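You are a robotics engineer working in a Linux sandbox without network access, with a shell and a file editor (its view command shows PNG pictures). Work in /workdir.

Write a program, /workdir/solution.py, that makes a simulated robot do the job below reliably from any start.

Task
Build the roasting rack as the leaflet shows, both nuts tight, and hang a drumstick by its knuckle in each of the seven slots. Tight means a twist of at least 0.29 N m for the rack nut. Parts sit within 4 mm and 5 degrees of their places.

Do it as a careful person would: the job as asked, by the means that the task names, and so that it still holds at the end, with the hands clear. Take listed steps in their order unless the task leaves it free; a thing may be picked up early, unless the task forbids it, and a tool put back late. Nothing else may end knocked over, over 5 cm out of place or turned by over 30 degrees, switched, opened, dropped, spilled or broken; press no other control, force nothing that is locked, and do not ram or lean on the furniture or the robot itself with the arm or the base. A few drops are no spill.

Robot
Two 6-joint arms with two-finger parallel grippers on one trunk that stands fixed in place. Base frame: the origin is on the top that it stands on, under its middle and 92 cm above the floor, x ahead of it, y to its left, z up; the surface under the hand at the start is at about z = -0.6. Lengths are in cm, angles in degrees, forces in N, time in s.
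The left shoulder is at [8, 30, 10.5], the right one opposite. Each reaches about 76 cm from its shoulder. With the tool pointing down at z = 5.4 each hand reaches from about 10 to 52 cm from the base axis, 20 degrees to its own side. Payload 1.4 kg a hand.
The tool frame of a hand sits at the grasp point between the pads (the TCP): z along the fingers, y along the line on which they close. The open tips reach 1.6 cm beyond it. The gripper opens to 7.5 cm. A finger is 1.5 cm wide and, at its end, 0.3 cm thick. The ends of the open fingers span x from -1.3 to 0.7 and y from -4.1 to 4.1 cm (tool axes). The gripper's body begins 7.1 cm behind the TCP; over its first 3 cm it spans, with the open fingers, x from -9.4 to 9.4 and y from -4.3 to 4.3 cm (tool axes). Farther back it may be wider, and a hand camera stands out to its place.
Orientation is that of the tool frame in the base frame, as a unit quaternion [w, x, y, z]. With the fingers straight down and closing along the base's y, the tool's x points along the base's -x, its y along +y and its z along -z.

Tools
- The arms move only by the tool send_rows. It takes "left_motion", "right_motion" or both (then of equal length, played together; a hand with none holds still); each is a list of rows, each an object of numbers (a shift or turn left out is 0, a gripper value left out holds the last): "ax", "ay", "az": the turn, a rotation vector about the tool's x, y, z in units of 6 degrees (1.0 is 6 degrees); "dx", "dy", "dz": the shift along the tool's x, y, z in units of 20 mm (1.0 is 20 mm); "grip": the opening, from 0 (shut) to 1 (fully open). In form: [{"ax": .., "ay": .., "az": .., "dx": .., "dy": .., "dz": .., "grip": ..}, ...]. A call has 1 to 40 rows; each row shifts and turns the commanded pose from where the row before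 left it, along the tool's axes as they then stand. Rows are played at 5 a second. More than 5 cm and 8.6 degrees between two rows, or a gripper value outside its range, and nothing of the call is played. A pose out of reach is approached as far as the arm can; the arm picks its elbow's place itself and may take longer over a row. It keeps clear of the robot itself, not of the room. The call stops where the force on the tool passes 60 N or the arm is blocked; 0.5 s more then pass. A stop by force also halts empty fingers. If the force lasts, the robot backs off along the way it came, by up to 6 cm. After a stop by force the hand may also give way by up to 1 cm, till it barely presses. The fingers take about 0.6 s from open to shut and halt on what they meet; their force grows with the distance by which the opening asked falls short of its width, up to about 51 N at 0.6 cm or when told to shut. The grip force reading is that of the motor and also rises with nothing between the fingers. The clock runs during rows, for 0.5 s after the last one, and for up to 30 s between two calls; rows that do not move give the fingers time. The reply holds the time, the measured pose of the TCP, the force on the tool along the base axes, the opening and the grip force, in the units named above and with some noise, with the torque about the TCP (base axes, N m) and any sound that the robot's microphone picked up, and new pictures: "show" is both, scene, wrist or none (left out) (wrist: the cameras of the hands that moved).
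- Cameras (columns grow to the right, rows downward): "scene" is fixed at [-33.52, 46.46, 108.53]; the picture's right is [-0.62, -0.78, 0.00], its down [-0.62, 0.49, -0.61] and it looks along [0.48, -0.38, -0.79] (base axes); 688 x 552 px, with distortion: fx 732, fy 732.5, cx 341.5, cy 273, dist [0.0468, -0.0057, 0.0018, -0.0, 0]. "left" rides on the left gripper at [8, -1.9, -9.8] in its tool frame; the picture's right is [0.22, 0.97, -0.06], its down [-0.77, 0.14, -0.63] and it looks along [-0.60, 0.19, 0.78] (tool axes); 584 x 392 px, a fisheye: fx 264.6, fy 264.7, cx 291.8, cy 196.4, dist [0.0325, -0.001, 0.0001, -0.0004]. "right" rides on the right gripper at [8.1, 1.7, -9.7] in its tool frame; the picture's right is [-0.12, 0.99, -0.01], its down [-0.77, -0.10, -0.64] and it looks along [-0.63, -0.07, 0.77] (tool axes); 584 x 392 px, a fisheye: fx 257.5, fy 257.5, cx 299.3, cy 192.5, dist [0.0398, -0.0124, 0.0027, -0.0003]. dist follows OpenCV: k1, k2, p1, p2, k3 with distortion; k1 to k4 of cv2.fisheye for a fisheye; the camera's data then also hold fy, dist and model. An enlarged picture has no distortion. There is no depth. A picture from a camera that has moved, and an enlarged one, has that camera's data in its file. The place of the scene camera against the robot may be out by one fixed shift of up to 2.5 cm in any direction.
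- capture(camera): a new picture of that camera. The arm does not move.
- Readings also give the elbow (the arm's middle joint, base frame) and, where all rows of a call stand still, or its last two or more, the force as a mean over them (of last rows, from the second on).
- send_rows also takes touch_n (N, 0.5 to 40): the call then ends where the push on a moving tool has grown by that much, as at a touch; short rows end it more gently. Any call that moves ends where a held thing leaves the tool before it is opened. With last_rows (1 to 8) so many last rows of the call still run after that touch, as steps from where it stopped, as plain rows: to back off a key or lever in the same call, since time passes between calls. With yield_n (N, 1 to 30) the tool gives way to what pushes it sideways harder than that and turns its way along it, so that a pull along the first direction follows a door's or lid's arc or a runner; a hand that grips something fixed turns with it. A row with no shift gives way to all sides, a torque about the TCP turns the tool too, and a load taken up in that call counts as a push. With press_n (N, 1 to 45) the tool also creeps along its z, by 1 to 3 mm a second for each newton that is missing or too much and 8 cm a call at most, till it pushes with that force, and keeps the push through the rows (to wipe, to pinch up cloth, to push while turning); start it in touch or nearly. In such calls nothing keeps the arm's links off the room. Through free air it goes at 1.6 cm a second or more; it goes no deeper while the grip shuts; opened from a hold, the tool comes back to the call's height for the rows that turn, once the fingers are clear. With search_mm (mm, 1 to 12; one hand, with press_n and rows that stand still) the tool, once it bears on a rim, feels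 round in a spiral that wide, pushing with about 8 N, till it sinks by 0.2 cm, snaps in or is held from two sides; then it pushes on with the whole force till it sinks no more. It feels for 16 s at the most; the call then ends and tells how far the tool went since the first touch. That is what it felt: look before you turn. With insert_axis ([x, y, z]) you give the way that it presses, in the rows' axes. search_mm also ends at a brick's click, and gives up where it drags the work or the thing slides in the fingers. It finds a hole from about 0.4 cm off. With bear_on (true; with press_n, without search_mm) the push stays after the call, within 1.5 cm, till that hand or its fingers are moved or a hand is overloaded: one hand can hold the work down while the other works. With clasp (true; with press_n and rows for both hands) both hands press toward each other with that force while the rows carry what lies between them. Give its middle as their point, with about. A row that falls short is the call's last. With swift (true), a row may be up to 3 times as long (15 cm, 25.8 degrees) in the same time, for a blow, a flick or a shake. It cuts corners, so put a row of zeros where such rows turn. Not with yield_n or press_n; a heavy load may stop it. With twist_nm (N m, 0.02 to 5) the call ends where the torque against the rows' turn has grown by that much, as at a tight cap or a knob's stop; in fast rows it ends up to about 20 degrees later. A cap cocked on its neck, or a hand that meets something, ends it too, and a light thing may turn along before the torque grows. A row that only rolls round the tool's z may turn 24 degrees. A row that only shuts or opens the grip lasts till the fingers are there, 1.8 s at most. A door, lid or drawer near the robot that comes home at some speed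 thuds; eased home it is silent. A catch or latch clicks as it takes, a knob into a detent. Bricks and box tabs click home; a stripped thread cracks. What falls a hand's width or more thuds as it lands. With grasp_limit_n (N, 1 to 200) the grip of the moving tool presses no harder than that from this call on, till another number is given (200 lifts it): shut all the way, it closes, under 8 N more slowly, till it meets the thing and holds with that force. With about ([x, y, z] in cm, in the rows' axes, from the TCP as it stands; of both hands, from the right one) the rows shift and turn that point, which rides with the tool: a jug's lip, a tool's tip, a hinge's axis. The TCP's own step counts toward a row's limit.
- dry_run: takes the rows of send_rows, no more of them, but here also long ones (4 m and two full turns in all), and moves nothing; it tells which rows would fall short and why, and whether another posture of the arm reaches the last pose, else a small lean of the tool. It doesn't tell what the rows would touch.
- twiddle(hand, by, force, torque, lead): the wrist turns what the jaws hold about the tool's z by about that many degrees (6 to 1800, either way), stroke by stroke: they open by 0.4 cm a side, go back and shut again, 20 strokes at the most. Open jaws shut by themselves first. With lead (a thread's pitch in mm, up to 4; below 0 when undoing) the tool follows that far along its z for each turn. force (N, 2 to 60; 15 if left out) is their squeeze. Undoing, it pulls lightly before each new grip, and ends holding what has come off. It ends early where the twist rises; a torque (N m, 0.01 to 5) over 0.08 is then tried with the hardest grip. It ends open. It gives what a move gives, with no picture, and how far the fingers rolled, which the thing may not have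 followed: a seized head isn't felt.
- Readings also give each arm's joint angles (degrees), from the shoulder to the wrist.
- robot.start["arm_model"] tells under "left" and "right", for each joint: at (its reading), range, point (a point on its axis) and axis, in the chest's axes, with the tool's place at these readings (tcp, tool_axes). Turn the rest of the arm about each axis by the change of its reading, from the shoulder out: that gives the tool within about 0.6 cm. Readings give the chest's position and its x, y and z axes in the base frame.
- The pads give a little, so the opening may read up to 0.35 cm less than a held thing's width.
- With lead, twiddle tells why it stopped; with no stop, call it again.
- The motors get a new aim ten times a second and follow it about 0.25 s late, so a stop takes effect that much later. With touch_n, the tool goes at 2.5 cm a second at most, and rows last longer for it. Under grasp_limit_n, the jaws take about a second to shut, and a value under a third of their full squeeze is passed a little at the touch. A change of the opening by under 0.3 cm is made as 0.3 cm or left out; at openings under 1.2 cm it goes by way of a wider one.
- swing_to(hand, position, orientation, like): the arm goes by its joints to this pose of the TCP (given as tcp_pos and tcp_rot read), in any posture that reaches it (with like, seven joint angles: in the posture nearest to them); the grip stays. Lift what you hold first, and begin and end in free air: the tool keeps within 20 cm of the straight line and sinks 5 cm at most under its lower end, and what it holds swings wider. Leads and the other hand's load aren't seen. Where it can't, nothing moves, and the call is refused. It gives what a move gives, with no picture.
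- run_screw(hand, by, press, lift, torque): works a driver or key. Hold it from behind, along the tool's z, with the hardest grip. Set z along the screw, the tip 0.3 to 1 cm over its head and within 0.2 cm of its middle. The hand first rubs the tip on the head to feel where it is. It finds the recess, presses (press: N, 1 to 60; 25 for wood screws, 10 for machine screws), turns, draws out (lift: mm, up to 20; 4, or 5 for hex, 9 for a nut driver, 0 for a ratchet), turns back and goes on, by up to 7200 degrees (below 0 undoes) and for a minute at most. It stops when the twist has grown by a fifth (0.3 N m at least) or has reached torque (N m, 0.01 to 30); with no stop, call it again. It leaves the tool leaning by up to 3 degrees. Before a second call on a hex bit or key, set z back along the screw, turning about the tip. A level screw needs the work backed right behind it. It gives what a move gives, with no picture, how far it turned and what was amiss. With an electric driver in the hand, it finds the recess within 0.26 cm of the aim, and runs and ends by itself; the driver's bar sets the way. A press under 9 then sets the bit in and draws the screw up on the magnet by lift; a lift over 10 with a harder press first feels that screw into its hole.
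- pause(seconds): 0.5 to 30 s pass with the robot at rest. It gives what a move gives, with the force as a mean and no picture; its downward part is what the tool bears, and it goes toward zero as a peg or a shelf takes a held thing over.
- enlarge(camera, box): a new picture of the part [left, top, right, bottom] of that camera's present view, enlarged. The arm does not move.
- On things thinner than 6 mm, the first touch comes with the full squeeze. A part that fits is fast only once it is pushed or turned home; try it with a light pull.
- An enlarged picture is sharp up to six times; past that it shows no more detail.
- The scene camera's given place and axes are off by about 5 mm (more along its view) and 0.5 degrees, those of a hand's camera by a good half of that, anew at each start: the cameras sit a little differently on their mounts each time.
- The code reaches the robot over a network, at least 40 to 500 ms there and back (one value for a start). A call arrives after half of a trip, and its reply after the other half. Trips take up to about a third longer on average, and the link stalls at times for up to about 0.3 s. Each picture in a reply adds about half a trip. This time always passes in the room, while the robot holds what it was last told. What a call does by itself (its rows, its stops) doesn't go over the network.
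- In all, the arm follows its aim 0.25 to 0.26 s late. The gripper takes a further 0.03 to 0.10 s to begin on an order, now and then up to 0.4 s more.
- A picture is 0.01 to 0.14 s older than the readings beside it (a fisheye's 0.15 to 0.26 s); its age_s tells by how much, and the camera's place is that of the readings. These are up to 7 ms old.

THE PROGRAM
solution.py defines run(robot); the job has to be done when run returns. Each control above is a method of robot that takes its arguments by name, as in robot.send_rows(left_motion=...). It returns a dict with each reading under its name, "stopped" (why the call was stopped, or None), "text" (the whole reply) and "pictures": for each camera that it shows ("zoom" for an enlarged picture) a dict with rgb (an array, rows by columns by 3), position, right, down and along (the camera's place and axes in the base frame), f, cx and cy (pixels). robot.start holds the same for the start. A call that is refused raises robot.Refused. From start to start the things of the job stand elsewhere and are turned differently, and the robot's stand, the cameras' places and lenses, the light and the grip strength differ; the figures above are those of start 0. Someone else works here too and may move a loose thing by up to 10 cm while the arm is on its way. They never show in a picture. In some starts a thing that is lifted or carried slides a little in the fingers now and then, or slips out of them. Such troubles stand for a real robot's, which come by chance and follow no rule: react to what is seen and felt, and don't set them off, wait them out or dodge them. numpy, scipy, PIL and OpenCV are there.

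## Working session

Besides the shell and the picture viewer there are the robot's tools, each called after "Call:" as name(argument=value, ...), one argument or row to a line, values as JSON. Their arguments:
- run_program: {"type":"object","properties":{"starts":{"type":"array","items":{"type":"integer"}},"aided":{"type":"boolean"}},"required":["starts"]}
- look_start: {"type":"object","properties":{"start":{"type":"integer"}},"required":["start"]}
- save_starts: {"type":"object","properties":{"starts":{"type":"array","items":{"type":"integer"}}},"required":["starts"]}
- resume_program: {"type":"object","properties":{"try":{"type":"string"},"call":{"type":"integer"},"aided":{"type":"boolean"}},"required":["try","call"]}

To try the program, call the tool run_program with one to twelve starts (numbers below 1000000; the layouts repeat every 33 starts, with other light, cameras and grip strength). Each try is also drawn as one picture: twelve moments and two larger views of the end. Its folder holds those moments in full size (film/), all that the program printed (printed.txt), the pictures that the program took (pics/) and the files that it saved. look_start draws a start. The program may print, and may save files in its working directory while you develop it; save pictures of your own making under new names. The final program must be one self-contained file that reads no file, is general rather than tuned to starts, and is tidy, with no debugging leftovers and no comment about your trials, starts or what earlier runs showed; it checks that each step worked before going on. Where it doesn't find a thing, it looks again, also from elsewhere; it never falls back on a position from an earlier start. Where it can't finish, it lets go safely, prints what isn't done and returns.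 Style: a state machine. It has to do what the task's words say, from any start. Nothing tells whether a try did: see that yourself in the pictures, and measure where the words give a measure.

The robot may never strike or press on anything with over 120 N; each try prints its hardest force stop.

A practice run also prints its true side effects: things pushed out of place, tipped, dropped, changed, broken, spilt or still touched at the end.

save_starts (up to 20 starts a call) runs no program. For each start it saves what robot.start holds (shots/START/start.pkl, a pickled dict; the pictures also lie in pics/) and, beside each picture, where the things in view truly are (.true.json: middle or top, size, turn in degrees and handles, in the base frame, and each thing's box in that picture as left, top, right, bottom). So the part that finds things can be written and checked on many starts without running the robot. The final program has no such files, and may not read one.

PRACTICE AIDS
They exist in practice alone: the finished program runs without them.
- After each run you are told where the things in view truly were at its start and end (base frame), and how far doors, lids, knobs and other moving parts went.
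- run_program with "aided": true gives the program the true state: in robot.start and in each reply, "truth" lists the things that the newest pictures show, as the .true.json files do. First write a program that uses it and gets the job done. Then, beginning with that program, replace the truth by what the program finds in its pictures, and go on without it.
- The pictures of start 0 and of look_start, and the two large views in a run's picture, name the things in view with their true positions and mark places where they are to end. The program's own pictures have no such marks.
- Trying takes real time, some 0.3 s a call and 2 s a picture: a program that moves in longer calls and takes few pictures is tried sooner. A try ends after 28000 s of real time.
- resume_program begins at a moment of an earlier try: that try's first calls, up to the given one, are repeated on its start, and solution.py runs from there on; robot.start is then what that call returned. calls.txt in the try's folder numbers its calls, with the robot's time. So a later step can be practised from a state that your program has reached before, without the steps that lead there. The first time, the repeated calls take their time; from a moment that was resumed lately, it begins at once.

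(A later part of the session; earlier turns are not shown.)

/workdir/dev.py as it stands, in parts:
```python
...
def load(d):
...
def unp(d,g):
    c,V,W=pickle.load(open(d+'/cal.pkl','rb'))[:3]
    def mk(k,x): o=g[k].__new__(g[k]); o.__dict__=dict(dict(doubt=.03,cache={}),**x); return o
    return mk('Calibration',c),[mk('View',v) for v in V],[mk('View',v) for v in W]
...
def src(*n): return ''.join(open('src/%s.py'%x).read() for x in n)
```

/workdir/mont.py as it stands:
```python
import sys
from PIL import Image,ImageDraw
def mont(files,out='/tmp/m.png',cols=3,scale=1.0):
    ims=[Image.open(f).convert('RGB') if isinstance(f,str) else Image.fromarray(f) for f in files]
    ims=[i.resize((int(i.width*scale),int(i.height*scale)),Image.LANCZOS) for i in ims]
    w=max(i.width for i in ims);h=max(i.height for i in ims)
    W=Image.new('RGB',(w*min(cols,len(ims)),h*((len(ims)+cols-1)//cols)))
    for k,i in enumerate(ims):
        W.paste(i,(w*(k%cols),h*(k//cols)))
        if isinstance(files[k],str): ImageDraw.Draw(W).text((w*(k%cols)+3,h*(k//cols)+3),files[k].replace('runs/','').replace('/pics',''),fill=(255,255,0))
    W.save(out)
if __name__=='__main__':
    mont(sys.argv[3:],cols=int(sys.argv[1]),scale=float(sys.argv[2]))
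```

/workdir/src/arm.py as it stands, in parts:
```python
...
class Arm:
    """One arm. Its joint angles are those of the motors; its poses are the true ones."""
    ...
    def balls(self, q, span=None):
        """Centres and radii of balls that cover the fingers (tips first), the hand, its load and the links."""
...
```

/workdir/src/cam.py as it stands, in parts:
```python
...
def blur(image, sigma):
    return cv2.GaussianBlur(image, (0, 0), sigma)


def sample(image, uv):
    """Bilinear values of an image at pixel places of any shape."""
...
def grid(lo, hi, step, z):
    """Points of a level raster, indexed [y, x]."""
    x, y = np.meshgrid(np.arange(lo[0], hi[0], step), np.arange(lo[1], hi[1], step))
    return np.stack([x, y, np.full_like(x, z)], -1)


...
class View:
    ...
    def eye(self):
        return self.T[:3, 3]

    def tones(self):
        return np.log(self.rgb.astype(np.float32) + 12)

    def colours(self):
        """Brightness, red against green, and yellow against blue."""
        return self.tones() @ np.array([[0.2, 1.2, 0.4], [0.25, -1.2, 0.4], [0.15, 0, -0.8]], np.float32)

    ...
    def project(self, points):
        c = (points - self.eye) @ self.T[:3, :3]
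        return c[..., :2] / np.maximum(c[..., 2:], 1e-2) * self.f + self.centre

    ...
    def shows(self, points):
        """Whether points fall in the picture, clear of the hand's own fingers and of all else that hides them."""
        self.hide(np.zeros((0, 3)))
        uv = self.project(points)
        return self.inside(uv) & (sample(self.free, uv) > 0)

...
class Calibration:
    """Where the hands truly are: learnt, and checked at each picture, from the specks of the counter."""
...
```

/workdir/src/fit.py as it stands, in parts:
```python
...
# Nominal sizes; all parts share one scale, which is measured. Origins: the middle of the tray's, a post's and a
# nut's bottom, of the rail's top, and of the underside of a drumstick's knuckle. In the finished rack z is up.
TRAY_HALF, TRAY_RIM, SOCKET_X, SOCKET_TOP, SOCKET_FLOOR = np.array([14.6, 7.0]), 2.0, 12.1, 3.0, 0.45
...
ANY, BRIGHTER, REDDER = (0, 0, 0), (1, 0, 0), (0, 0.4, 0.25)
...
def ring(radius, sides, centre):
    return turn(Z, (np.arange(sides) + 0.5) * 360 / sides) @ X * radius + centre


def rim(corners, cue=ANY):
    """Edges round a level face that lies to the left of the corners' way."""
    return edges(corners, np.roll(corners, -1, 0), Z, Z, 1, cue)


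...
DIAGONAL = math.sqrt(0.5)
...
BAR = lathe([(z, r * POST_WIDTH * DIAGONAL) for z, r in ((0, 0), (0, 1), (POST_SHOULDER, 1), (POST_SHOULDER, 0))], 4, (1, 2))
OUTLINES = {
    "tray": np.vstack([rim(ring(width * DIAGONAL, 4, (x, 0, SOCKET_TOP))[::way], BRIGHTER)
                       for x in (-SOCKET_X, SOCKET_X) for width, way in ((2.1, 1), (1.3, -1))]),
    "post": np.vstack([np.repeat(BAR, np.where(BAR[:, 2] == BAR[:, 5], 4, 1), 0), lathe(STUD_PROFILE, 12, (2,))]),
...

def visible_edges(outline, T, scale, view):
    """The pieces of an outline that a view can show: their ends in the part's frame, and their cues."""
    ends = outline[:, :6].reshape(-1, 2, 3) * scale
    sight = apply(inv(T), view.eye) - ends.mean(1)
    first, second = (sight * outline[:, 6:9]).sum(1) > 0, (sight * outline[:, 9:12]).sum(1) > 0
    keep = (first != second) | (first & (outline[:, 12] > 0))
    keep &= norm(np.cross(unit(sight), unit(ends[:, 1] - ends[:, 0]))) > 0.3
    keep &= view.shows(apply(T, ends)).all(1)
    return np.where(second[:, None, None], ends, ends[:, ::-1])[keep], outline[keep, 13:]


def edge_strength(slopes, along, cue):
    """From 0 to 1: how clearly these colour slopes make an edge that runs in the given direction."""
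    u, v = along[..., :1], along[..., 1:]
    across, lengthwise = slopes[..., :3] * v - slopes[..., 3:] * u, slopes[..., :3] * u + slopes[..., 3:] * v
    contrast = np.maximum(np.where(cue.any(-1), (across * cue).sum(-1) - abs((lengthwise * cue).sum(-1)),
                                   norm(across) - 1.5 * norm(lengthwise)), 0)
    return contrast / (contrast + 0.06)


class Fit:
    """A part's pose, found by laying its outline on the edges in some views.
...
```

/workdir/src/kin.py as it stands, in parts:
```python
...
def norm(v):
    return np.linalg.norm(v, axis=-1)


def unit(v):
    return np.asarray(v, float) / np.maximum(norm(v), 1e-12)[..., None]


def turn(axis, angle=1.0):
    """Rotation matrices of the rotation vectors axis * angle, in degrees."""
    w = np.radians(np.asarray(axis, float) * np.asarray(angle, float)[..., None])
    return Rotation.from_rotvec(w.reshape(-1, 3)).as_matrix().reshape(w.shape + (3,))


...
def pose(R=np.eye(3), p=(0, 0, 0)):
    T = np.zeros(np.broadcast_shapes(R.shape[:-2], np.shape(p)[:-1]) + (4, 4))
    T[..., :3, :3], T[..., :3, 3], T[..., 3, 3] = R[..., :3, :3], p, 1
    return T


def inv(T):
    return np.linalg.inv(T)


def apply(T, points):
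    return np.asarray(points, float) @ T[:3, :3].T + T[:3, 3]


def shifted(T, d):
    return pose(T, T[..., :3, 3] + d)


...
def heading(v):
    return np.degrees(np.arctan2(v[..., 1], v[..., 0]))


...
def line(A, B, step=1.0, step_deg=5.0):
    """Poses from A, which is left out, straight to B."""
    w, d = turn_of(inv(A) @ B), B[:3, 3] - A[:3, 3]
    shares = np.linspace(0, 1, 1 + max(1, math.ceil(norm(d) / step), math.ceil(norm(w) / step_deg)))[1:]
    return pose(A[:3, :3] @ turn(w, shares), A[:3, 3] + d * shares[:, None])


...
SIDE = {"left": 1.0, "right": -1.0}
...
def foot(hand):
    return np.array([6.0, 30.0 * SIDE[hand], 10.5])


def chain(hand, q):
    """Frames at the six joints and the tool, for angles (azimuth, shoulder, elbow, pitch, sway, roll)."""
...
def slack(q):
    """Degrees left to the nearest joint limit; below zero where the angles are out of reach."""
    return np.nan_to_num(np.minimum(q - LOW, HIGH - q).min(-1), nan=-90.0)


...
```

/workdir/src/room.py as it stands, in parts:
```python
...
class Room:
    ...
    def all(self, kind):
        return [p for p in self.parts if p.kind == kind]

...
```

```bash
cd /workdir && cat > /tmp/sc.py <<'E'
import sys; sys.path.insert(0,'/workdir')
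from dev import *
import re
exec(src('kin','cam','fit','arm','room'))
D,M=pickle.load(open('runs/021_start0/dry.pkl','rb'))
st=pickle.load(open('shots/0/start.pkl','rb'))
class R: start=st
cal=Calibration(st); cal.errors=cal.errors*0; A={h:Arm(R,h,cal) for h in SIDE}
def seg(p,a,b):
    t=np.clip(((p-a)*(b-a)).sum(-1)/((b-a)**2).sum(-1),0,1); return norm(p-a-t[...,None]*(b-a)),t
out=[];fr=[]
for h,p,t in D:
    m=re.search(r'\(row (\d+): ([^;]*); short by ([\d.]+)',t); k=int(m[1]) if m else 41
    c,r=A[h].balls(p,4.2); F=chain(h,p); nh=len(r)-13
    own=np.r_[:nh,len(r)-3:len(r)]; 
    d1=seg(c[:,own],foot(h)*(1,1,0),foot(h))[0]-r[own]
    d2,t2=seg(c[:,own],F[1][:,None,:3,3],F[2][:,None,:3,3]); d2=d2-r[own]
    d3=norm(c[...,:2]-(-3,0))-r
    fr.append([d1[:max(k-1,1)].min(),d2[:max(k-1,1)].min(),d3[:max(k-1,1)].min()])
    if m and 'body' in m[2] and k>13:
        j=k-1; g=[d1[j].min(),d2[j].min(),d3[j].min()-1]; w=int(np.argmin(g)); b=[d1,d2,d3][w][j].argmin(); b=own[b] if w<2 else b
        out.append((w,g[w]+(w==2),b,*(apply(inv(F[w][j]),c[j,b]) if w<2 else c[j,b])))
out=np.array(sorted(out)); print(nh)
for w in range(3):
    o=out[out[:,0]==w]; print(w,len(o),np.percentile(o[:,1],[0,25,50,75,100])); print(o[-9:,1:])
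print(np.sort(fr,0)[:6])
E
python /tmp/sc.py
```

```text
39Traceback (most recent call last):
  File "/tmp/sc.py", line 25, in <module>
    o=out[out[:,0]==w]; print(w,len(o),np.percentile(o[:,1],[0,25,50,75,100])); print(o[-9:,1:])
                                       ~~~~~~~~~~~~~^^^^^^^^^^^^^^^^^^^^^^^^^
    return _quantile_unchecked(
        a, q, axis, out, overwrite_input, method, keepdims, weights)
    return _ureduce(a,
                    func=_quantile_ureduce_func,
    ...<5 lines>...
                    overwrite_input=overwrite_input,
                    method=method)
    r = func(a, **kwargs)
    result = _quantile(arr,
                       quantiles=q,
    ...<2 lines>...
                       out=out,
                       weights=wgt)
    slices_having_nans = np.isnan(arr[-1, ...])
                                  ~~~^^^^^^^^^
IndexError: index -1 is out of bounds for axis 0 with size 0
```

```bash
cd /workdir && sed -i 's/print(w,len(o),np.percentile(o\[:,1\],\[0,25,50,75,100\]))/print(w,len(o),len(o) and np.percentile(o[:,1],[0,25,50,75,100]))/' /tmp/sc.py && python /tmp/sc.py
```

```text
39
0 0 0
[]
1 70 [2.17 3.13 3.79 4.38 6.72]
[[ 5.5  25.    4.77  0.54 -5.49]
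 [ 5.58 24.    7.19 -1.5  -0.76]
 [ 5.61 51.    9.61 -0.    3.76]
 [ 5.68 24.    5.24  2.81 -4.53]
 [ 5.99 24.    5.08  0.47 -5.88]
 [ 6.49 36.    3.79 -7.15  1.17]
 [ 6.54 36.    6.96  4.21  7.7 ]
 [ 6.7  36.    4.91  6.7   4.71]
 [ 6.72 25.    7.7  -0.17 -3.65]]
2 34 [-2.12  0.11  1.8   3.4   5.67]
[[ 3.42 19.    1.82  0.09 12.45]
 [ 3.82 36.    1.58  2.91 11.32]
 [ 4.52 46.    5.67 -0.88 31.22]
 [ 4.52 20.    3.2   1.22 11.08]
 [ 4.86 24.    3.56 -1.17  9.34]
 [ 5.08 46.    6.07 -1.97 31.12]
 [ 5.42 36.   -0.71 -6.64 12.9 ]
 [ 5.66 21.    4.1   2.29  9.99]
 [ 5.67 49.    7.14  0.74 19.59]]
[[ 3.66  2.48 -1.57]
 [ 4.14  2.69 -0.78]
 [ 4.19  2.76 -0.56]
 [ 4.41  2.81 -0.43]
 [ 4.56  2.81 -0.32]
 [ 4.65  2.9  -0.28]]
```

```bash
cd /workdir && cat > /tmp/sc2.py <<'E'
exec(open('/tmp/sc.py').read().split('out=[]')[0])
B=[];Fr=[]
for h,p,t in D:
    m=re.search(r'\(row (\d+): ([^;]*); short by ([\d.]+)',t); k=int(m[1]) if m else 41
    c,r=A[h].balls(p,4.2); F=chain(h,p); nh=len(r)-13; own=np.r_[:nh,len(r)-3:len(r)]
    def feat(j):
        d1=seg(c[j,own],foot(h)*(1,1,0),foot(h))[0]-r[own]; d2=seg(c[j,own],F[1][j,:3,3],F[2][j,:3,3])[0]-r[own]
        return [d1.min(),d2.min(),*[(norm(c[j,:,:2]-(x,0))-r).min() for x in (-1.5,0,1.5)],own[d1.argmin()],own[d2.argmin()],*apply(inv(F[0][j]),c[j,own[d1.argmin()]]),slack(p[j])]
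    if m and 'body' in m[2] and k>13: B.append(feat(k-1)+[float(m[3])])
    Fr+=[feat(j) for j in range(12,k-2)]
B=np.array(B);Fr=np.array(Fr)
m=B[:,3]<8; print(np.percentile(B[m][:,2:5],[0,10,50,90,100],axis=0)); print(np.sort(Fr[:,2:5],0)[[0,5,20]])
b=B[~m]; print(b[np.argsort(-np.minimum(b[:,0]-1,b[:,1]))][:22][:,[0,1,5,6,7,8,9,10,11]])
E
python /tmp/sc2.py
```

```text
[[-2.98 -2.7  -3.25]
 [-1.55 -2.45 -2.53]
 [ 0.99  0.06 -0.92]
 [ 3.95  2.5   1.7 ]
 [ 6.48  5.89  5.49]]
[[-2.26 -2.7  -3.53]
 [-1.25 -2.31 -2.92]
 [-0.66 -1.49 -2.34]]
[[ 8.55  6.72 25.   25.   10.34 -0.17 -1.72 19.32  0.6 ]
 [ 8.81  6.7  36.   36.    5.3   6.7   5.95 13.77  0.5 ]
 [11.18  6.54 36.   36.   10.46  4.21  6.01  9.78  0.6 ]
 [ 7.58  6.49 36.   36.    5.33 -7.15  2.14 16.85  0.8 ]
 [ 7.67  5.99 24.   24.    9.45  0.47 -2.21 11.69  0.7 ]
 [ 7.35  5.58 18.   24.    8.56 -1.84 -2.04 12.27  0.4 ]
 [ 6.55  5.68  2.   24.    6.72  1.79 -9.56 13.37  0.6 ]
 [ 7.06  5.5  25.   25.    8.84  0.54 -2.47 11.78  0.7 ]
 [ 6.58  5.02  2.    2.    6.94 -0.77 -2.1  -0.2   0.6 ]
 [ 6.48  4.86 25.   25.    7.91 -2.44 -1.88 12.29  0.7 ]
 [ 6.49  4.78 25.   23.    7.29  3.96 -0.59 13.69  0.8 ]
 [ 7.9   4.76  2.   36.    7.96  2.36 -4.13 13.13  0.5 ]
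 [ 5.75  5.61 24.   51.    6.6  -3.66 -4.83  5.83  0.4 ]
 [ 6.58  4.74 19.   19.    7.97  0.31 -1.4  14.95  0.5 ]
 [ 6.08  4.74 36.   36.    5.92 -4.9  -0.87 18.51  0.3 ]
 [ 7.14  4.53 36.   36.    5.67  3.86  5.42 22.83  0.4 ]
 [ 6.38  4.42 23.   23.    8.03  1.56  0.03 12.39  0.5 ]
 [ 6.09  4.25 36.   36.    7.25  0.26  2.57 22.09  0.4 ]
 [ 5.88  4.22 25.   19.    6.57 -2.    3.44 -3.23  0.4 ]
 [ 5.9   4.22 24.   24.    7.68 -0.59 -1.92  9.9   0.5 ]
 [ 6.78  4.09  3.   36.    6.16 -3.69  0.08  3.65  0.6 ]
 [ 6.39  4.08 36.   36.    5.9  -0.96  5.31 25.84  0.5 ]]
```

```bash
cd /workdir && cat > /tmp/sc3.py <<'E'
exec(open('/tmp/sc.py').read().split('out=[]')[0])
Fr=[];Bl=[]
for h,p,t in D:
    m=re.search(r'\(row (\d+): ([^;]*); short by ([\d.]+)',t); k=int(m[1]) if m else 41
    c,r=A[h].balls(p,4.2)
    Fr+=[np.c_[c[j],r] for j in range(12,k-1)]
    if m and 'body' in m[2] and k>13 and (norm(c[k-1,:,:2])-r).min()<8: Bl.append(np.c_[c[k],r])
Fr=np.vstack(Fr); Fr=Fr[norm(Fr[:,:2])<22]
im=np.full((600,900,3),255,np.uint8)
for b in Fr[abs(Fr[:,1])<Fr[:,3]+1]: cv2.circle(im,(int(200+b[0]*12),int(590-b[2]*12)),int(b[3]*12),(200,230,200),-1)
for b in Fr[Fr[:,2]<25]: cv2.circle(im,(int(650+b[0]*12),int(300-b[1]*12)),int(b[3]*12),(200,230,200),-1)
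for B in Bl:
    b=B[(norm(B[:,:2]-(-3,0))-B[:,3]).argmin()]; cv2.circle(im,(int(200+b[0]*12),int(590-b[2]*12)),int(b[3]*12),(255,0,0),1); cv2.circle(im,(int(650+b[0]*12),int(300-b[1]*12)),int(b[3]*12),(255,0,0),1)
cv2.line(im,(200,0),(200,600),(0,0,0)); cv2.drawMarker(im,(650,300),(0,0,0))
mont([im,'runs/021_start0/film/'+sorted(os.listdir('runs/021_start0/film'))[0]],cols=2,scale=.8)
E
python /tmp/sc3.py
```

```text
(no output)
```

View /tmp/m.png

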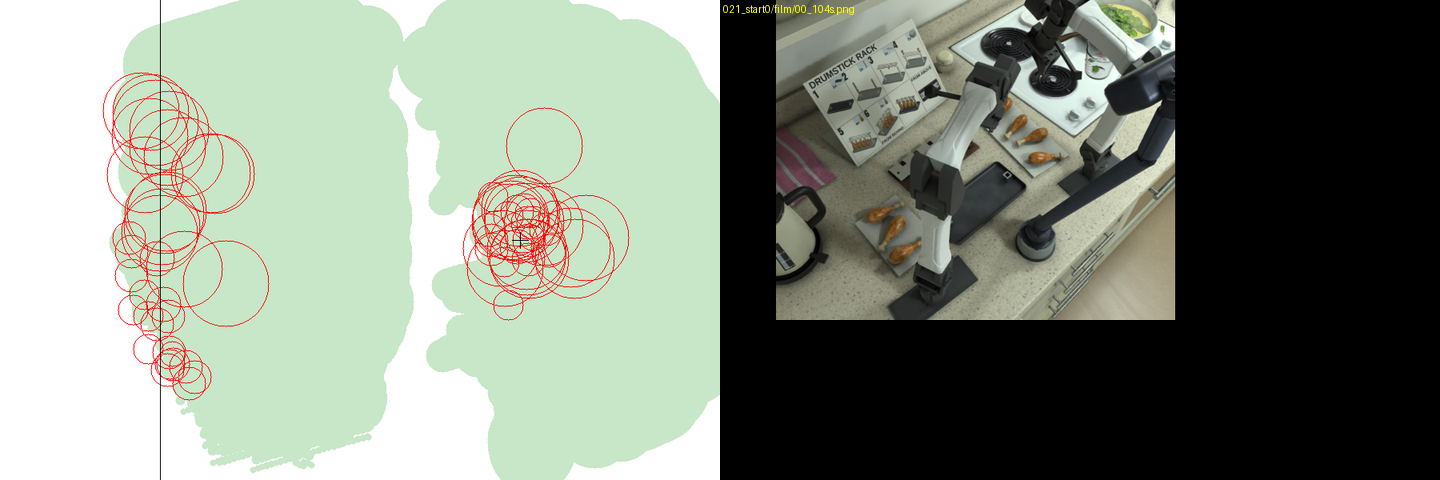

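```bash
cd /workdir
cat > ds.py <<'E'
from dev import *
def sets(g):
    for d in sorted(glob.glob('runs/*/cal.pkl')):
        d=os.path.dirname(d); c,V,W=unp(d,g)
        for v in V+W: v.free=None; v.cache={}; v.__dict__.setdefault('opening',1.1)
        yield int(d.split('start')[1]),c,V
def truth(k):
    D={}
    for f in sorted(glob.glob('/workdir/shots/%d/pics/*.true.json'%k)):
        j=json.load(open(f))
        for t in (j if isinstance(j,list) else j.get('things',j)):
            c=t.get('centre') or t.get('top'); D[(t['name'],tuple(c))]=dict(t,centre=np.array(c))
    return list(D.values())
E
cat > /tmp/o.py <<'E'
import sys; sys.path.insert(0,'/workdir')
from ds import *
exec(src('kin','cam','fit'))
ims=[]
for k,c,V in sets(globals()):
    G=grid((5,-70),(65,65),.2,2.2).transpose(1,0,2)[::-1,::-1]; S=0;W=1e-9
    for v in V:
        w=v.shows(G)*(v.eye[2]/norm(G-v.eye))**8; S=S+w[...,None]*sample(v.rgb,v.project(G)); W=W+w
    im=(S/W[...,None]).astype(np.uint8).copy(); cv2.putText(im,'%d n%d'%(k,len(V)),(5,20),0,.7,(255,0,0),2); ims.append(im)
mont(ims,cols=2)
E
python /tmp/o.py
```

```text
(no output)
```

View /tmp/m.png

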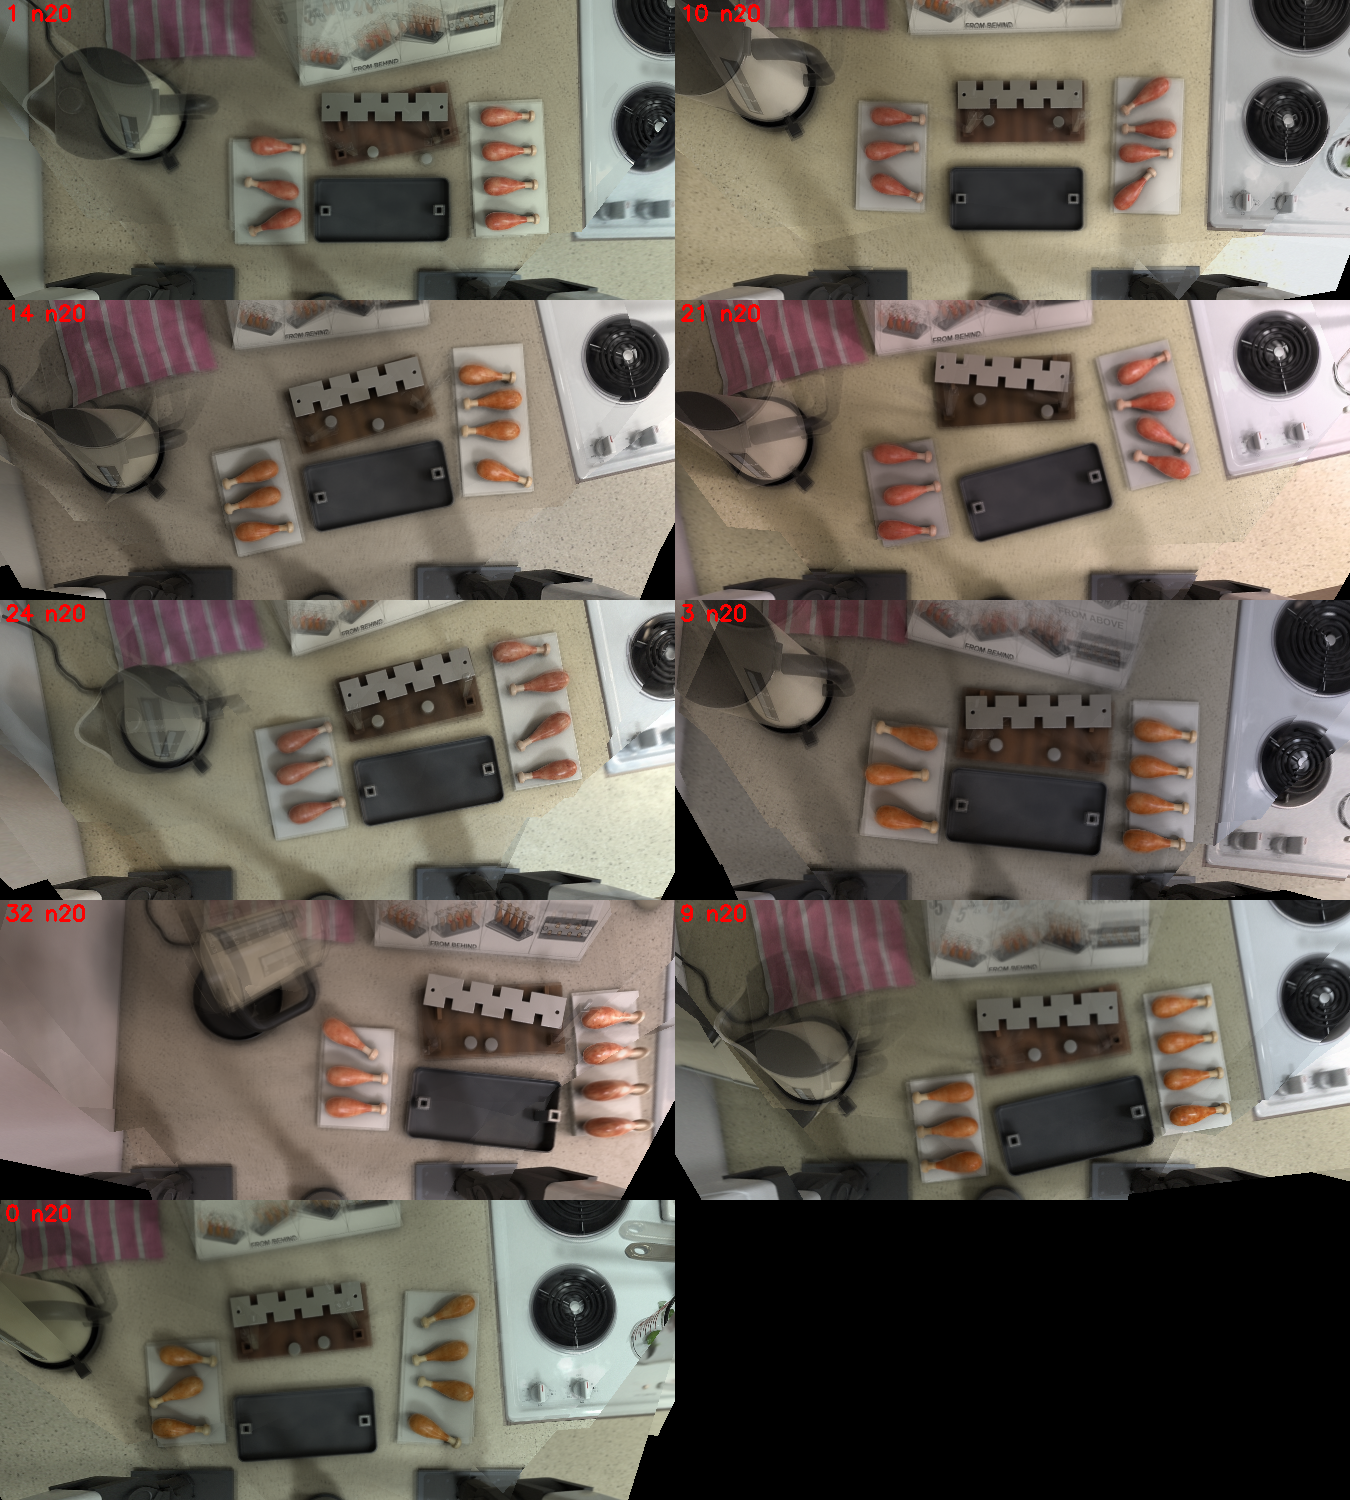

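```bash
cd /workdir && cat > src/find.py <<'E'


# ---------------------------------------------------------------- searching
CELL, COUNTER = 0.2, ((2, -75), (62, 55))
# The ways in which a part may rest, and how far it may be from them.
RESTS = {
    "rail": [(pose(p=Z * z), (0.2, 0.2, 0.4, 1, 1, 1)) for z in (2.2, 0.8)],
    "post": [(pose(p=Z * 0.5), (0.2, 0.2, 0.3, 0.1, 0.1, 23)), (pose(turn(Y, 90), (-7, 0, 1.1)), (0.4, 0.4, 0.5, 3, 3, 2))],
    "nut": [(pose(p=Z * 0.5), (0.2, 0.2, 0.3, 0, 0, 0)), (pose(turn(Y, 90), (-0.9, 0, 1.7)), (0.2, 0.2, 0.3, 0, 0, 8))],
    "drumstick": [(pose(turn(Y, 95), (4.5, 0, 1.9)), (0.3, 0.3, 0.4, 3, 3, 3))],
}


def trust(view, points):
    """How much a view counts at these points: the more, the nearer and the steeper it sees them."""
    shown = cv2.erode(view.shows(points).astype(np.uint8), np.ones((5, 5)))
    return np.float32(shown * view.eye[2] ** 4 / norm(points - view.eye) ** 6)


def peaks(score, count, apart):
    """Rows and columns of the highest summits that lie so many cm apart."""
    r, c = np.nonzero((score == ndimage.maximum_filter(score, int(2 * apart / CELL))) & (score > 0.1))
    return np.c_[r, c][np.argsort(-score[r, c])[:count]]


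def level_matches(views, outline, rest, scale, count):
    """Poses in which an outline, as seen from above, lies best on the edges that the views agree on."""
    ends, cues = facing_edges(outline, scale, apply(inv(rest), 300 * Z))
    ends, cues = apply(rest, ends[::1 + len(ends) // 70]), cues[::1 + len(ends) // 70]
    points, slopes, weights = grid(*COUNTER, CELL, np.median(ends[..., 2])), 0, 1e-6
    for view in views:
        image, weight = blur(sample(view.colours(), view.project(points)), 0.8), trust(view, points)[..., None]
        slopes += weight * np.dstack([cv2.Sobel(image, cv2.CV_32F, *d, scale=0.3) for d in ((1, 0), (0, 1))])
        weights += weight
    strengths, pad, (rows, cols) = {}, int(16 / CELL), points.shape[:2]
    best, best_yaw = np.zeros((2, rows, cols), np.float32)
    for yaw in np.arange(0, 360, 20 / norm(ends[..., :2]).max()):
        turned, score = ends @ turn(Z, yaw).T, np.zeros_like(best)
        ways = np.round(heading(turned[:, 0] - turned[:, 1]) / 15) % 24
        for (c, r, _), way, cue in zip(np.round(turned.mean(1) / CELL).astype(int) + pad, ways, cues):
            if (way, *cue) not in strengths:
                strengths[(way, *cue)] = np.pad(edge_strength(slopes, turn(Z, 15 * way)[:2, 0], cue), pad).astype(np.float32)
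            score += strengths[(way, *cue)][r:r + rows, c:c + cols]
        best_yaw[score > best] = yaw
        best = np.maximum(best, score)
    return [pose(turn(Z, best_yaw[r, c]), points[r, c] * (1, 1, 0)) @ rest for r, c in peaks(best / len(ends), count, 2.2)]


def upright_matches(views, rest, count):
    """Poses at which the views agree on the two sides of a thin upright bar."""
    floor, scores = grid(*COUNTER, CELL, 0), []
    for z in (4, 7, 10, 12.5):
        points, score, weights = floor + Z * z, 0, 0.3
        for view in views:
            shown = view.shows(points)
            p = points[shown]
            sight = unit(p - view.eye)
            along = unit(view.project(p + Z) - view.project(p))
            sides = [edge_strength(view.slopes(view.project(p + d * unit(np.cross(sight, Z))), 2), along, np.zeros(3)) for d in (-0.7, 0.7)]
            weight, both = np.zeros((2, *shown.shape))
            weight[shown], both[shown] = np.minimum(3 * norm(sight[:, :2]), 1) * (25 / norm(p - view.eye)) ** 2, np.minimum(*sides)
            score, weights = score + weight * both, weights + weight
        scores.append(score / weights)
    return [shifted(rest, floor[r, c]) for r, c in peaks(np.prod(scores, 0) ** (1 / len(scores)), count, 2.2)]


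def best_views(views, points, count=5):
    """The views that show these points whole and largest."""
    return sorted(views, key=lambda v: -v.shows(points).mean() ** 2 * v.f / norm(points.mean(0) - v.eye))[:count]


def confirm(views, kind, guess, scale, spread, scale_spread=0.0):
    points = apply(guess, OUTLINES[kind][:, :3] * scale)
    return Fit(OUTLINES[kind], best_views(views, points), guess, scale, pose(p=points.mean(0)), spread, scale_spread)


def find_tray(views):
    """Fits of the tray to pairs of sockets; their distance gives the scale of all parts."""
    sockets = [T[:3, 3] for T in level_matches(views, SOCKET, pose(), 1.0, 6)]
    return [confirm(views, "tray", pose(turn(Z, heading(a - b)), (a + b) / 2), norm(a - b) / (2 * SOCKET_X), (0.1, 0.1, 0, 0, 0, 0.5), 0.01)
            for a in sockets for b in sockets if a[1] < b[1] and abs(norm(a - b) / (2 * SOCKET_X) - 1) < 0.14]


def find(views, kind, scale, count):
    """Fits of a kind of part at the places where it seems to be."""
    fits = []
    for rest, spread in RESTS[kind]:
        if kind == "post" and rest[2, 2] > 0.5:
            guesses = upright_matches(views, rest, count)
        else:
            guesses = level_matches(views, OUTLINES[kind], rest, scale, count)
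        fits += [confirm(views, kind, guess, scale, spread) for guess in guesses]
    return fits
E
python - <<'E'
import re
s=open('/workdir/src/fit.py').read()
a=s.index('def visible_edges'); b=s.index('def edge_strength')
s=s[:a]+'''def facing_edges(outline, scale, eye):
    """The pieces of an outline that show from a point: their ends, in the part's frame like the point, and their cues."""
    ends = outline[:, :6].reshape(-1, 2, 3) * scale
    sight = eye - ends.mean(1)
    first, second = (sight * outline[:, 6:9]).sum(1) > 0, (sight * outline[:, 9:12]).sum(1) > 0
    keep = (first != second) | (first & (outline[:, 12] > 0))
    keep &= norm(np.cross(unit(sight), unit(ends[:, 1] - ends[:, 0]))) > 0.3
    return np.where(second[:, None, None], ends, ends[:, ::-1])[keep], outline[keep, 13:]


def visible_edges(outline, T, scale, view):
    ends, cues = facing_edges(outline, scale, apply(inv(T), view.eye))
    shown = view.shows(apply(T, ends)).all(1)
    return ends[shown], cues[shown]


'''+s[b:]
s=s.replace('''OUTLINES = {
    "tray": np.vstack([rim(ring(width * DIAGONAL, 4, (x, 0, SOCKET_TOP))[::way], BRIGHTER)
                       for x in (-SOCKET_X, SOCKET_X) for width, way in ((2.1, 1), (1.3, -1))]),''','''SOCKET = np.vstack([rim(ring(width * DIAGONAL, 4, Z * SOCKET_TOP)[::way], BRIGHTER) for width, way in ((2.1, 1), (1.3, -1))])
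OUTLINES = {
    "tray": np.vstack([SOCKET + np.r_[[x, 0, 0] * 2, np.zeros(10)] for x in (-SOCKET_X, SOCKET_X)]),''')
open('/workdir/src/fit.py','w').write(s)
E
cat > tf.py <<'E'
import sys
from ds import *
exec(src('kin','cam','fit','find'))
kinds=sys.argv[1].split(','); only=[int(x) for x in sys.argv[2:]]
for k,c,V in sets(globals()):
    if only and k not in only: continue
    t=truth(k); tr=[x for x in t if x['name']=='drip tray'][0]; lv=tr['foot_top_z'][0]; t0=time.time()
    F=sorted(find_tray(V),key=lambda f:-f.merit); s=F[0].scale
    print('START',k,'s %.3f %.3f'%(s,tr['size'][0]/29.15),F[0].T[:2,3]-tr['centre'][:2],['%.2f/%.2f'%(f.merit,f.support) for f in F],'%.0fs'%(time.time()-t0))
    for kind in kinds:
        t0=time.time(); T=[x for x in t if x['name'].endswith(kind)]; n=dict(rail=1,post=2,nut=2,drumstick=7)[kind]
        F=sorted(find(V,kind,s,n+2),key=lambda f:-f.merit); o=[]
        for f in F[:n+3]:
            p=apply(f.T,-Z*s*dict(post=-7.5,rail=.15,nut=-.9,drumstick=4.55)[kind]); d=np.array([p-x['centre']+Z*lv for x in T]); d=d[norm(d).argmin()]
            o.append('%.2f/%.2f'%(f.merit,f.support)+('_' if f.T[2,2]<.5 and kind!='drumstick' else '')+('(%.1f,%.2f)'%(norm(d[:2]),d[2]) if norm(d)<1.5 else 'X[%d,%d]'%tuple(p[:2])))
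        print('  ',kind,*o,'%.0fs'%(time.time()-t0),flush=True)
E
(python tf.py rail,post,nut,drumstick 0 1 3 9 10 > /tmp/a.txt 2>&1 &  python tf.py rail,post,nut,drumstick 14 21 24 32 > /tmp/b.txt 2>&1; wait); cat /tmp/a.txt /tmp/b.txt
```

```text
Traceback (most recent call last):
  File "/workdir/tf.py", line 8, in <module>
    F=sorted(find_tray(V),key=lambda f:-f.merit); s=F[0].scale
                                                    ~^^^
IndexError: list index out of range
Traceback (most recent call last):
  File "/workdir/tf.py", line 8, in <module>
    F=sorted(find_tray(V),key=lambda f:-f.merit); s=F[0].scale
                                                    ~^^^
IndexError: list index out of range
```

```bash
cd /workdir && cat > /tmp/d.py <<'E'
import sys; sys.path.insert(0,'/workdir')
from ds import *
exec(src('kin','cam','fit','find'))
_p=peaks
def peaks(s,n,a):
    r=_p(s,n,a); print(s.max(),[(tuple(x*CELL+COUNTER[0][::-1]),s[tuple(x)]) for x in r][:0],s[tuple(r.T)]); return r
for k,c,V in sets(globals()):
    print(k,[x['centre'] for x in truth(k) if x['name']=='drip tray'],[T[:2,3] for T in level_matches(V,SOCKET,pose(),1.,6)]); break
E
python /tmp/d.py
```

```text
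0.044198435 [] []
1 [array([ 22.8, -11. ,   0.7])] []
```

```bash
cd /workdir && sed -i 's|    strengths, pad, (rows, cols) = {}, int(16 / CELL), points.shape\[:2\]|    slopes, strengths, pad, (rows, cols) = slopes / weights, {}, int(16 / CELL), points.shape[:2]|' src/find.py && cat > tf.sh <<'E'
(python tf.py $1 0 1 3 9 10 > /tmp/a.txt 2>&1 &  python tf.py $1 14 21 24 32 > /tmp/b.txt 2>&1; wait); cat /tmp/a.txt /tmp/b.txt
E
sh tf.sh rail,post,nut,drumstick
```

```text
START 1 s 0.937 0.933 [ 0.05 -0.52] ['0.73/1.00', '0.44/0.71', '0.19/0.36'] 2s
   rail 0.64/0.89(1.0,-0.04) 0.64/0.89(1.0,-0.06) 0.49/0.66X[43,-9] 0.49/0.66X[43,-9] 8s
   post 0.55/0.84(0.8,0.11) 0.48/0.73(0.9,0.09) 0.38/0.55_X[22,-24] 0.29/0.46_X[16,-5] 0.24/0.36_X[17,-8] 10s
   nut 0.57/0.79(0.8,0.05) 0.33/0.56X[23,-22] 0.27/0.55_X[7,-51] 0.25/0.38_X[33,37] 0.25/0.42X[45,-17] 4s
   drumstick 0.60/0.92(0.6,0.01) 0.57/0.87(0.9,0.06) 0.57/0.87(0.8,0.03) 0.55/0.84(1.0,0.04) 0.54/0.86(0.9,0.03) 0.54/0.89(0.8,0.04) 0.53/0.83(0.7,0.02) 0.21/0.38X[21,5] 0.19/0.34X[36,13] 6s
START 10 s 0.924 0.923 [ 0.03 -0.01] ['0.74/0.98', '0.18/0.32'] 2s
   rail 0.62/0.88(0.1,-0.09) 0.61/0.89(0.1,-0.11) 0.45/0.63X[46,-1] 0.43/0.61X[46,-6] 7s
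   post 0.37/0.60(0.1,0.01) 0.28/0.41_X[19,-1] 0.28/0.42_X[19,2] 0.27/0.48_X[19,-9] 0.27/0.45_X[25,-42] 9s
   nut 0.57/0.82(0.1,0.00) 0.48/0.75(0.0,0.05) 0.32/0.57_X[8,-50] 0.28/0.51X[40,-57] 0.21/0.36X[48,-1] 4s
   drumstick 0.63/0.95(0.1,0.04) 0.59/0.91(0.0,0.03) 0.59/0.92(0.1,0.08) 0.56/0.90(0.1,0.06) 0.56/0.91(0.1,-0.01) 0.56/0.92(0.1,0.01) 0.54/0.86(0.1,0.01) 0.13/0.23X[37,3] 0.12/0.21X[39,-9] 6s
START 3 s 1.083 1.077 [-0.6  -0.02] ['0.70/1.00', '0.17/0.30', '0.16/0.27', '0.14/0.26'] 2s
   rail 0.63/0.92(0.6,-0.08) 0.57/0.86(0.6,-0.09) 0.47/0.65X[42,-4] 0.46/0.65X[42,-4] 7s
   post 0.43/0.70(0.7,-0.00) 0.39/0.65(0.5,-0.13) 0.35/0.54_X[39,7] 0.28/0.48_X[15,-5] 0.28/0.43_X[15,-11] 9s
   nut 0.63/0.89(0.6,-0.01) 0.60/0.91(0.7,0.02) 0.29/0.57_X[7,50] 0.28/0.48X[21,-18] 0.25/0.48X[56,-65] 4s
   drumstick 0.58/0.90(0.4,-0.07) 0.57/0.90(0.5,-0.07) 0.56/0.89(0.7,-0.03) 0.55/0.90(0.5,0.00) 0.55/0.86(0.7,-0.03) 0.54/0.83(0.8,-0.04) 0.51/0.84(0.8,-0.12) 0.21/0.38X[16,-25] 0.13/0.26X[24,-26] 6s
START 9 s 1.047 1.046 [ 1.65 -0.05] ['0.60/0.99', '0.18/0.30', '0.17/0.31'] 2s
   rail 0.54/0.87X[42,-9] 0.53/0.86X[42,-9] 0.40/0.61X[42,-12] 0.40/0.62X[42,-6] 7s
   post 0.38/0.65X[36,-21] 0.38/0.65X[32,0] 0.31/0.45_X[28,12] 0.27/0.47_X[11,-9] 0.22/0.42X[2,4] 8s
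   nut 0.55/0.83X[35,-14] 0.51/0.75X[33,-7] 0.31/0.53X[22,-28] 0.28/0.46X[16,-2] 0.25/0.38_X[27,31] 4s
   drumstick 0.58/0.93X[25,11] 0.53/0.86X[19,10] 0.51/0.82X[36,-37] 0.50/0.82X[12,9] 0.48/0.80X[29,-38] 0.48/0.78X[43,-36] 0.40/0.70X[22,-39] 0.19/0.36X[21,-34] 0.16/0.31X[28,-33] 5s
START 0 s 0.975 0.971 [ 0.11 -0.22] ['0.62/0.99', '0.33/0.55', '0.17/0.29', '0.16/0.30'] 2s
   rail 0.54/0.86(0.4,-0.01) 0.54/0.86(0.4,-0.06) 0.40/0.60X[44,2] 0.40/0.59X[44,2] 7s
   post 0.40/0.70(0.4,0.07) 0.38/0.68(0.3,0.05) 0.27/0.42_X[14,-3] 0.26/0.41_X[13,9] 0.24/0.37_X[14,0] 8s
   nut 0.62/0.90(0.4,0.04) 0.55/0.85(0.3,0.04) 0.34/0.57X[20,-7] 0.27/0.50_X[7,-48] 0.22/0.36X[43,-50] 4s
   drumstick 0.57/0.94(0.4,0.05) 0.54/0.88(0.2,0.01) 0.53/0.90(0.3,0.08) 0.53/0.88(0.4,0.03) 0.51/0.89(0.4,0.16) 0.51/0.84(0.3,0.00) 0.49/0.83(0.3,0.08) 0.20/0.35X[44,-29] 0.17/0.31X[26,-29] 6s
START 14 s 0.985 0.981 [0.67 0.21] ['0.78/1.00', '0.20/0.34'] 2s
   rail 0.64/0.91(0.8,-0.08) 0.63/0.92(0.8,-0.11) 0.48/0.65X[46,-3] 0.48/0.65X[46,-3] 7s
   post 0.37/0.63(0.9,-0.00) 0.36/0.62(0.6,-0.03) 0.33/0.48_X[20,-5] 0.30/0.48_X[55,37] 0.28/0.45_X[23,-18] 9s
   nut 0.63/0.87(0.8,0.04) 0.53/0.74(0.6,0.05) 0.37/0.77_X[9,-50] 0.32/0.47_X[30,34] 0.31/0.50X[30,-22] 4s
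   drumstick 0.64/0.97(0.4,0.07) 0.60/0.95(0.4,0.07) 0.60/0.95(0.5,0.09) 0.59/0.95(1.1,0.01) 0.58/0.89(1.1,0.00) 0.57/0.93(1.1,0.01) 0.52/0.82(1.1,0.08) 0.21/0.39X[18,17] 0.18/0.32X[25,9] 6s
START 21 s 0.993 0.991 [-0.54  0.09] ['0.64/0.98', '0.23/0.39', '0.19/0.33', '0.15/0.27'] 2s
   rail 0.60/0.90(0.6,-0.08) 0.60/0.90(0.6,-0.12) 0.43/0.64X[50,-3] 0.39/0.59X[50,-6] 7s
   post 0.37/0.59(0.7,-0.06) 0.37/0.61(0.6,-0.08) 0.36/0.56_X[30,-20] 0.24/0.38_X[18,-2] 0.23/0.37_X[21,-13] 9s
   nut 0.65/0.87(0.6,0.04) 0.56/0.77(0.5,0.04) 0.36/0.62_X[7,-48] 0.35/0.53X[29,-19] 0.23/0.38_X[35,37] 4s
   drumstick 0.60/0.93(0.7,-0.02) 0.58/0.91(0.7,-0.03) 0.57/0.90(0.5,0.06) 0.57/0.89(0.5,0.00) 0.54/0.86(0.5,-0.04) 0.53/0.86(0.7,-0.07) 0.52/0.81(0.7,0.01) 0.18/0.32X[49,-24] 0.10/0.19X[52,43] 6s
START 24 s 0.990 0.988 [0.63 0.3 ] ['0.76/0.99', '0.19/0.33', '0.16/0.30'] 2s
   rail 0.62/0.86(0.8,-0.05) 0.61/0.86(0.8,-0.07) 0.47/0.64X[48,-13] 0.47/0.65X[49,-19] 6s
   post 0.38/0.64(0.6,0.03) 0.34/0.58(0.8,0.03) 0.31/0.50_X[21,-15] 0.27/0.42_X[37,-26] 0.26/0.38X[33,31] 8s
   nut 0.63/0.87(0.7,0.05) 0.60/0.88(0.8,0.02) 0.35/0.58X[31,-32] 0.30/0.50_X[9,-51] 0.29/0.43_X[36,25] 4s
   drumstick 0.62/0.92(0.4,0.09) 0.52/0.87(0.4,0.12) 0.51/0.86(1.0,-0.02) 0.51/0.83(1.0,0.04) 0.49/0.84(0.4,0.13) 0.49/0.85(0.9,0.04) 0.48/0.84(0.9,0.05) 0.20/0.38X[31,-49] 0.20/0.37X[21,6] 5s
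START 32 s 1.050 1.043 [1.46 0.22] ['0.62/0.95', '0.17/0.28'] 1s
   rail 0.62/0.91X[44,-34] 0.61/0.91X[44,-34] 0.47/0.66X[45,-31] 0.46/0.65X[44,-37] 7s
   post 0.37/0.63(1.4,-0.17) 0.27/0.46_X[17,-24] 0.26/0.37_X[15,-38] 0.25/0.35_X[15,-37] 0.25/0.38_X[22,-45] 8s
   nut 0.57/0.87(1.5,-0.15) 0.57/0.86X[36,-29] 0.33/0.50_X[43,-25] 0.31/0.55X[24,-19] 0.27/0.48_X[46,-34] 4s
   drumstick 0.55/0.87(1.2,-0.06) 0.54/0.89(1.2,0.01) 0.52/0.88(1.1,0.02) 0.41/0.80X[33,-57] 0.34/0.62X[41,-57] 0.33/0.60X[26,-58] 0.31/0.58X[19,-58] 0.23/0.42X[26,-52] 0.21/0.40X[19,-53] 5s
```

```bash
cd /workdir && cat > /tmp/h.py <<'E'
import sys; sys.path.insert(0,'/workdir')
from ds import *
exec(src('kin','cam','fit','find'))
def relief(views):
    levels=np.r_[0,1,2,3,np.arange(4,29,1.)]; cell=.4; scores=[]
    greys=[blur(v.tones().mean(-1),1.2) for v in views]
    for z in levels:
        P=grid((10,-75),(70,70),cell,z); S=Q=N=0
        for v,g in zip(views,greys):
            seen=np.float32(cv2.erode((v.shows(P)&(norm(P-v.eye)<3.2*(v.eye[2]-z))).astype(np.uint8),np.ones((5,5))))
            im=sample(g,v.project(P)); d=im-blur(im,2); d=seen*d/np.sqrt(blur(d*d,2.5)+.02**2)
            S=S+d; Q=Q+d*d; N=N+seen
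        scores.append(blur((S*S-Q)/(N*(N-1)+4),2.0))
    scores=np.array(scores); return levels[scores.argmax(0)],scores.max(0),scores[:4].max(0)
ims=[]
for k,c,V in sets(globals()):
    if k in (9,21,3): continue
    t0=time.time(); H,C,C0=relief(V); print(time.time()-t0)
    im=cv2.applyColorMap((H*9).astype(np.uint8),cv2.COLORMAP_JET)[...,::-1]*np.clip((C-.25)/.2,0,1)[...,None]
    ims.append(im.astype(np.uint8).transpose(1,0,2)[::-1,::-1].copy())
mont(ims,cols=2,scale=1.8)
E
python /tmp/h.py
```

```text
3.012037515640259
3.0091001987457275
3.0627336502075195
2.9300427436828613
2.884035587310791
2.9816575050354004
```

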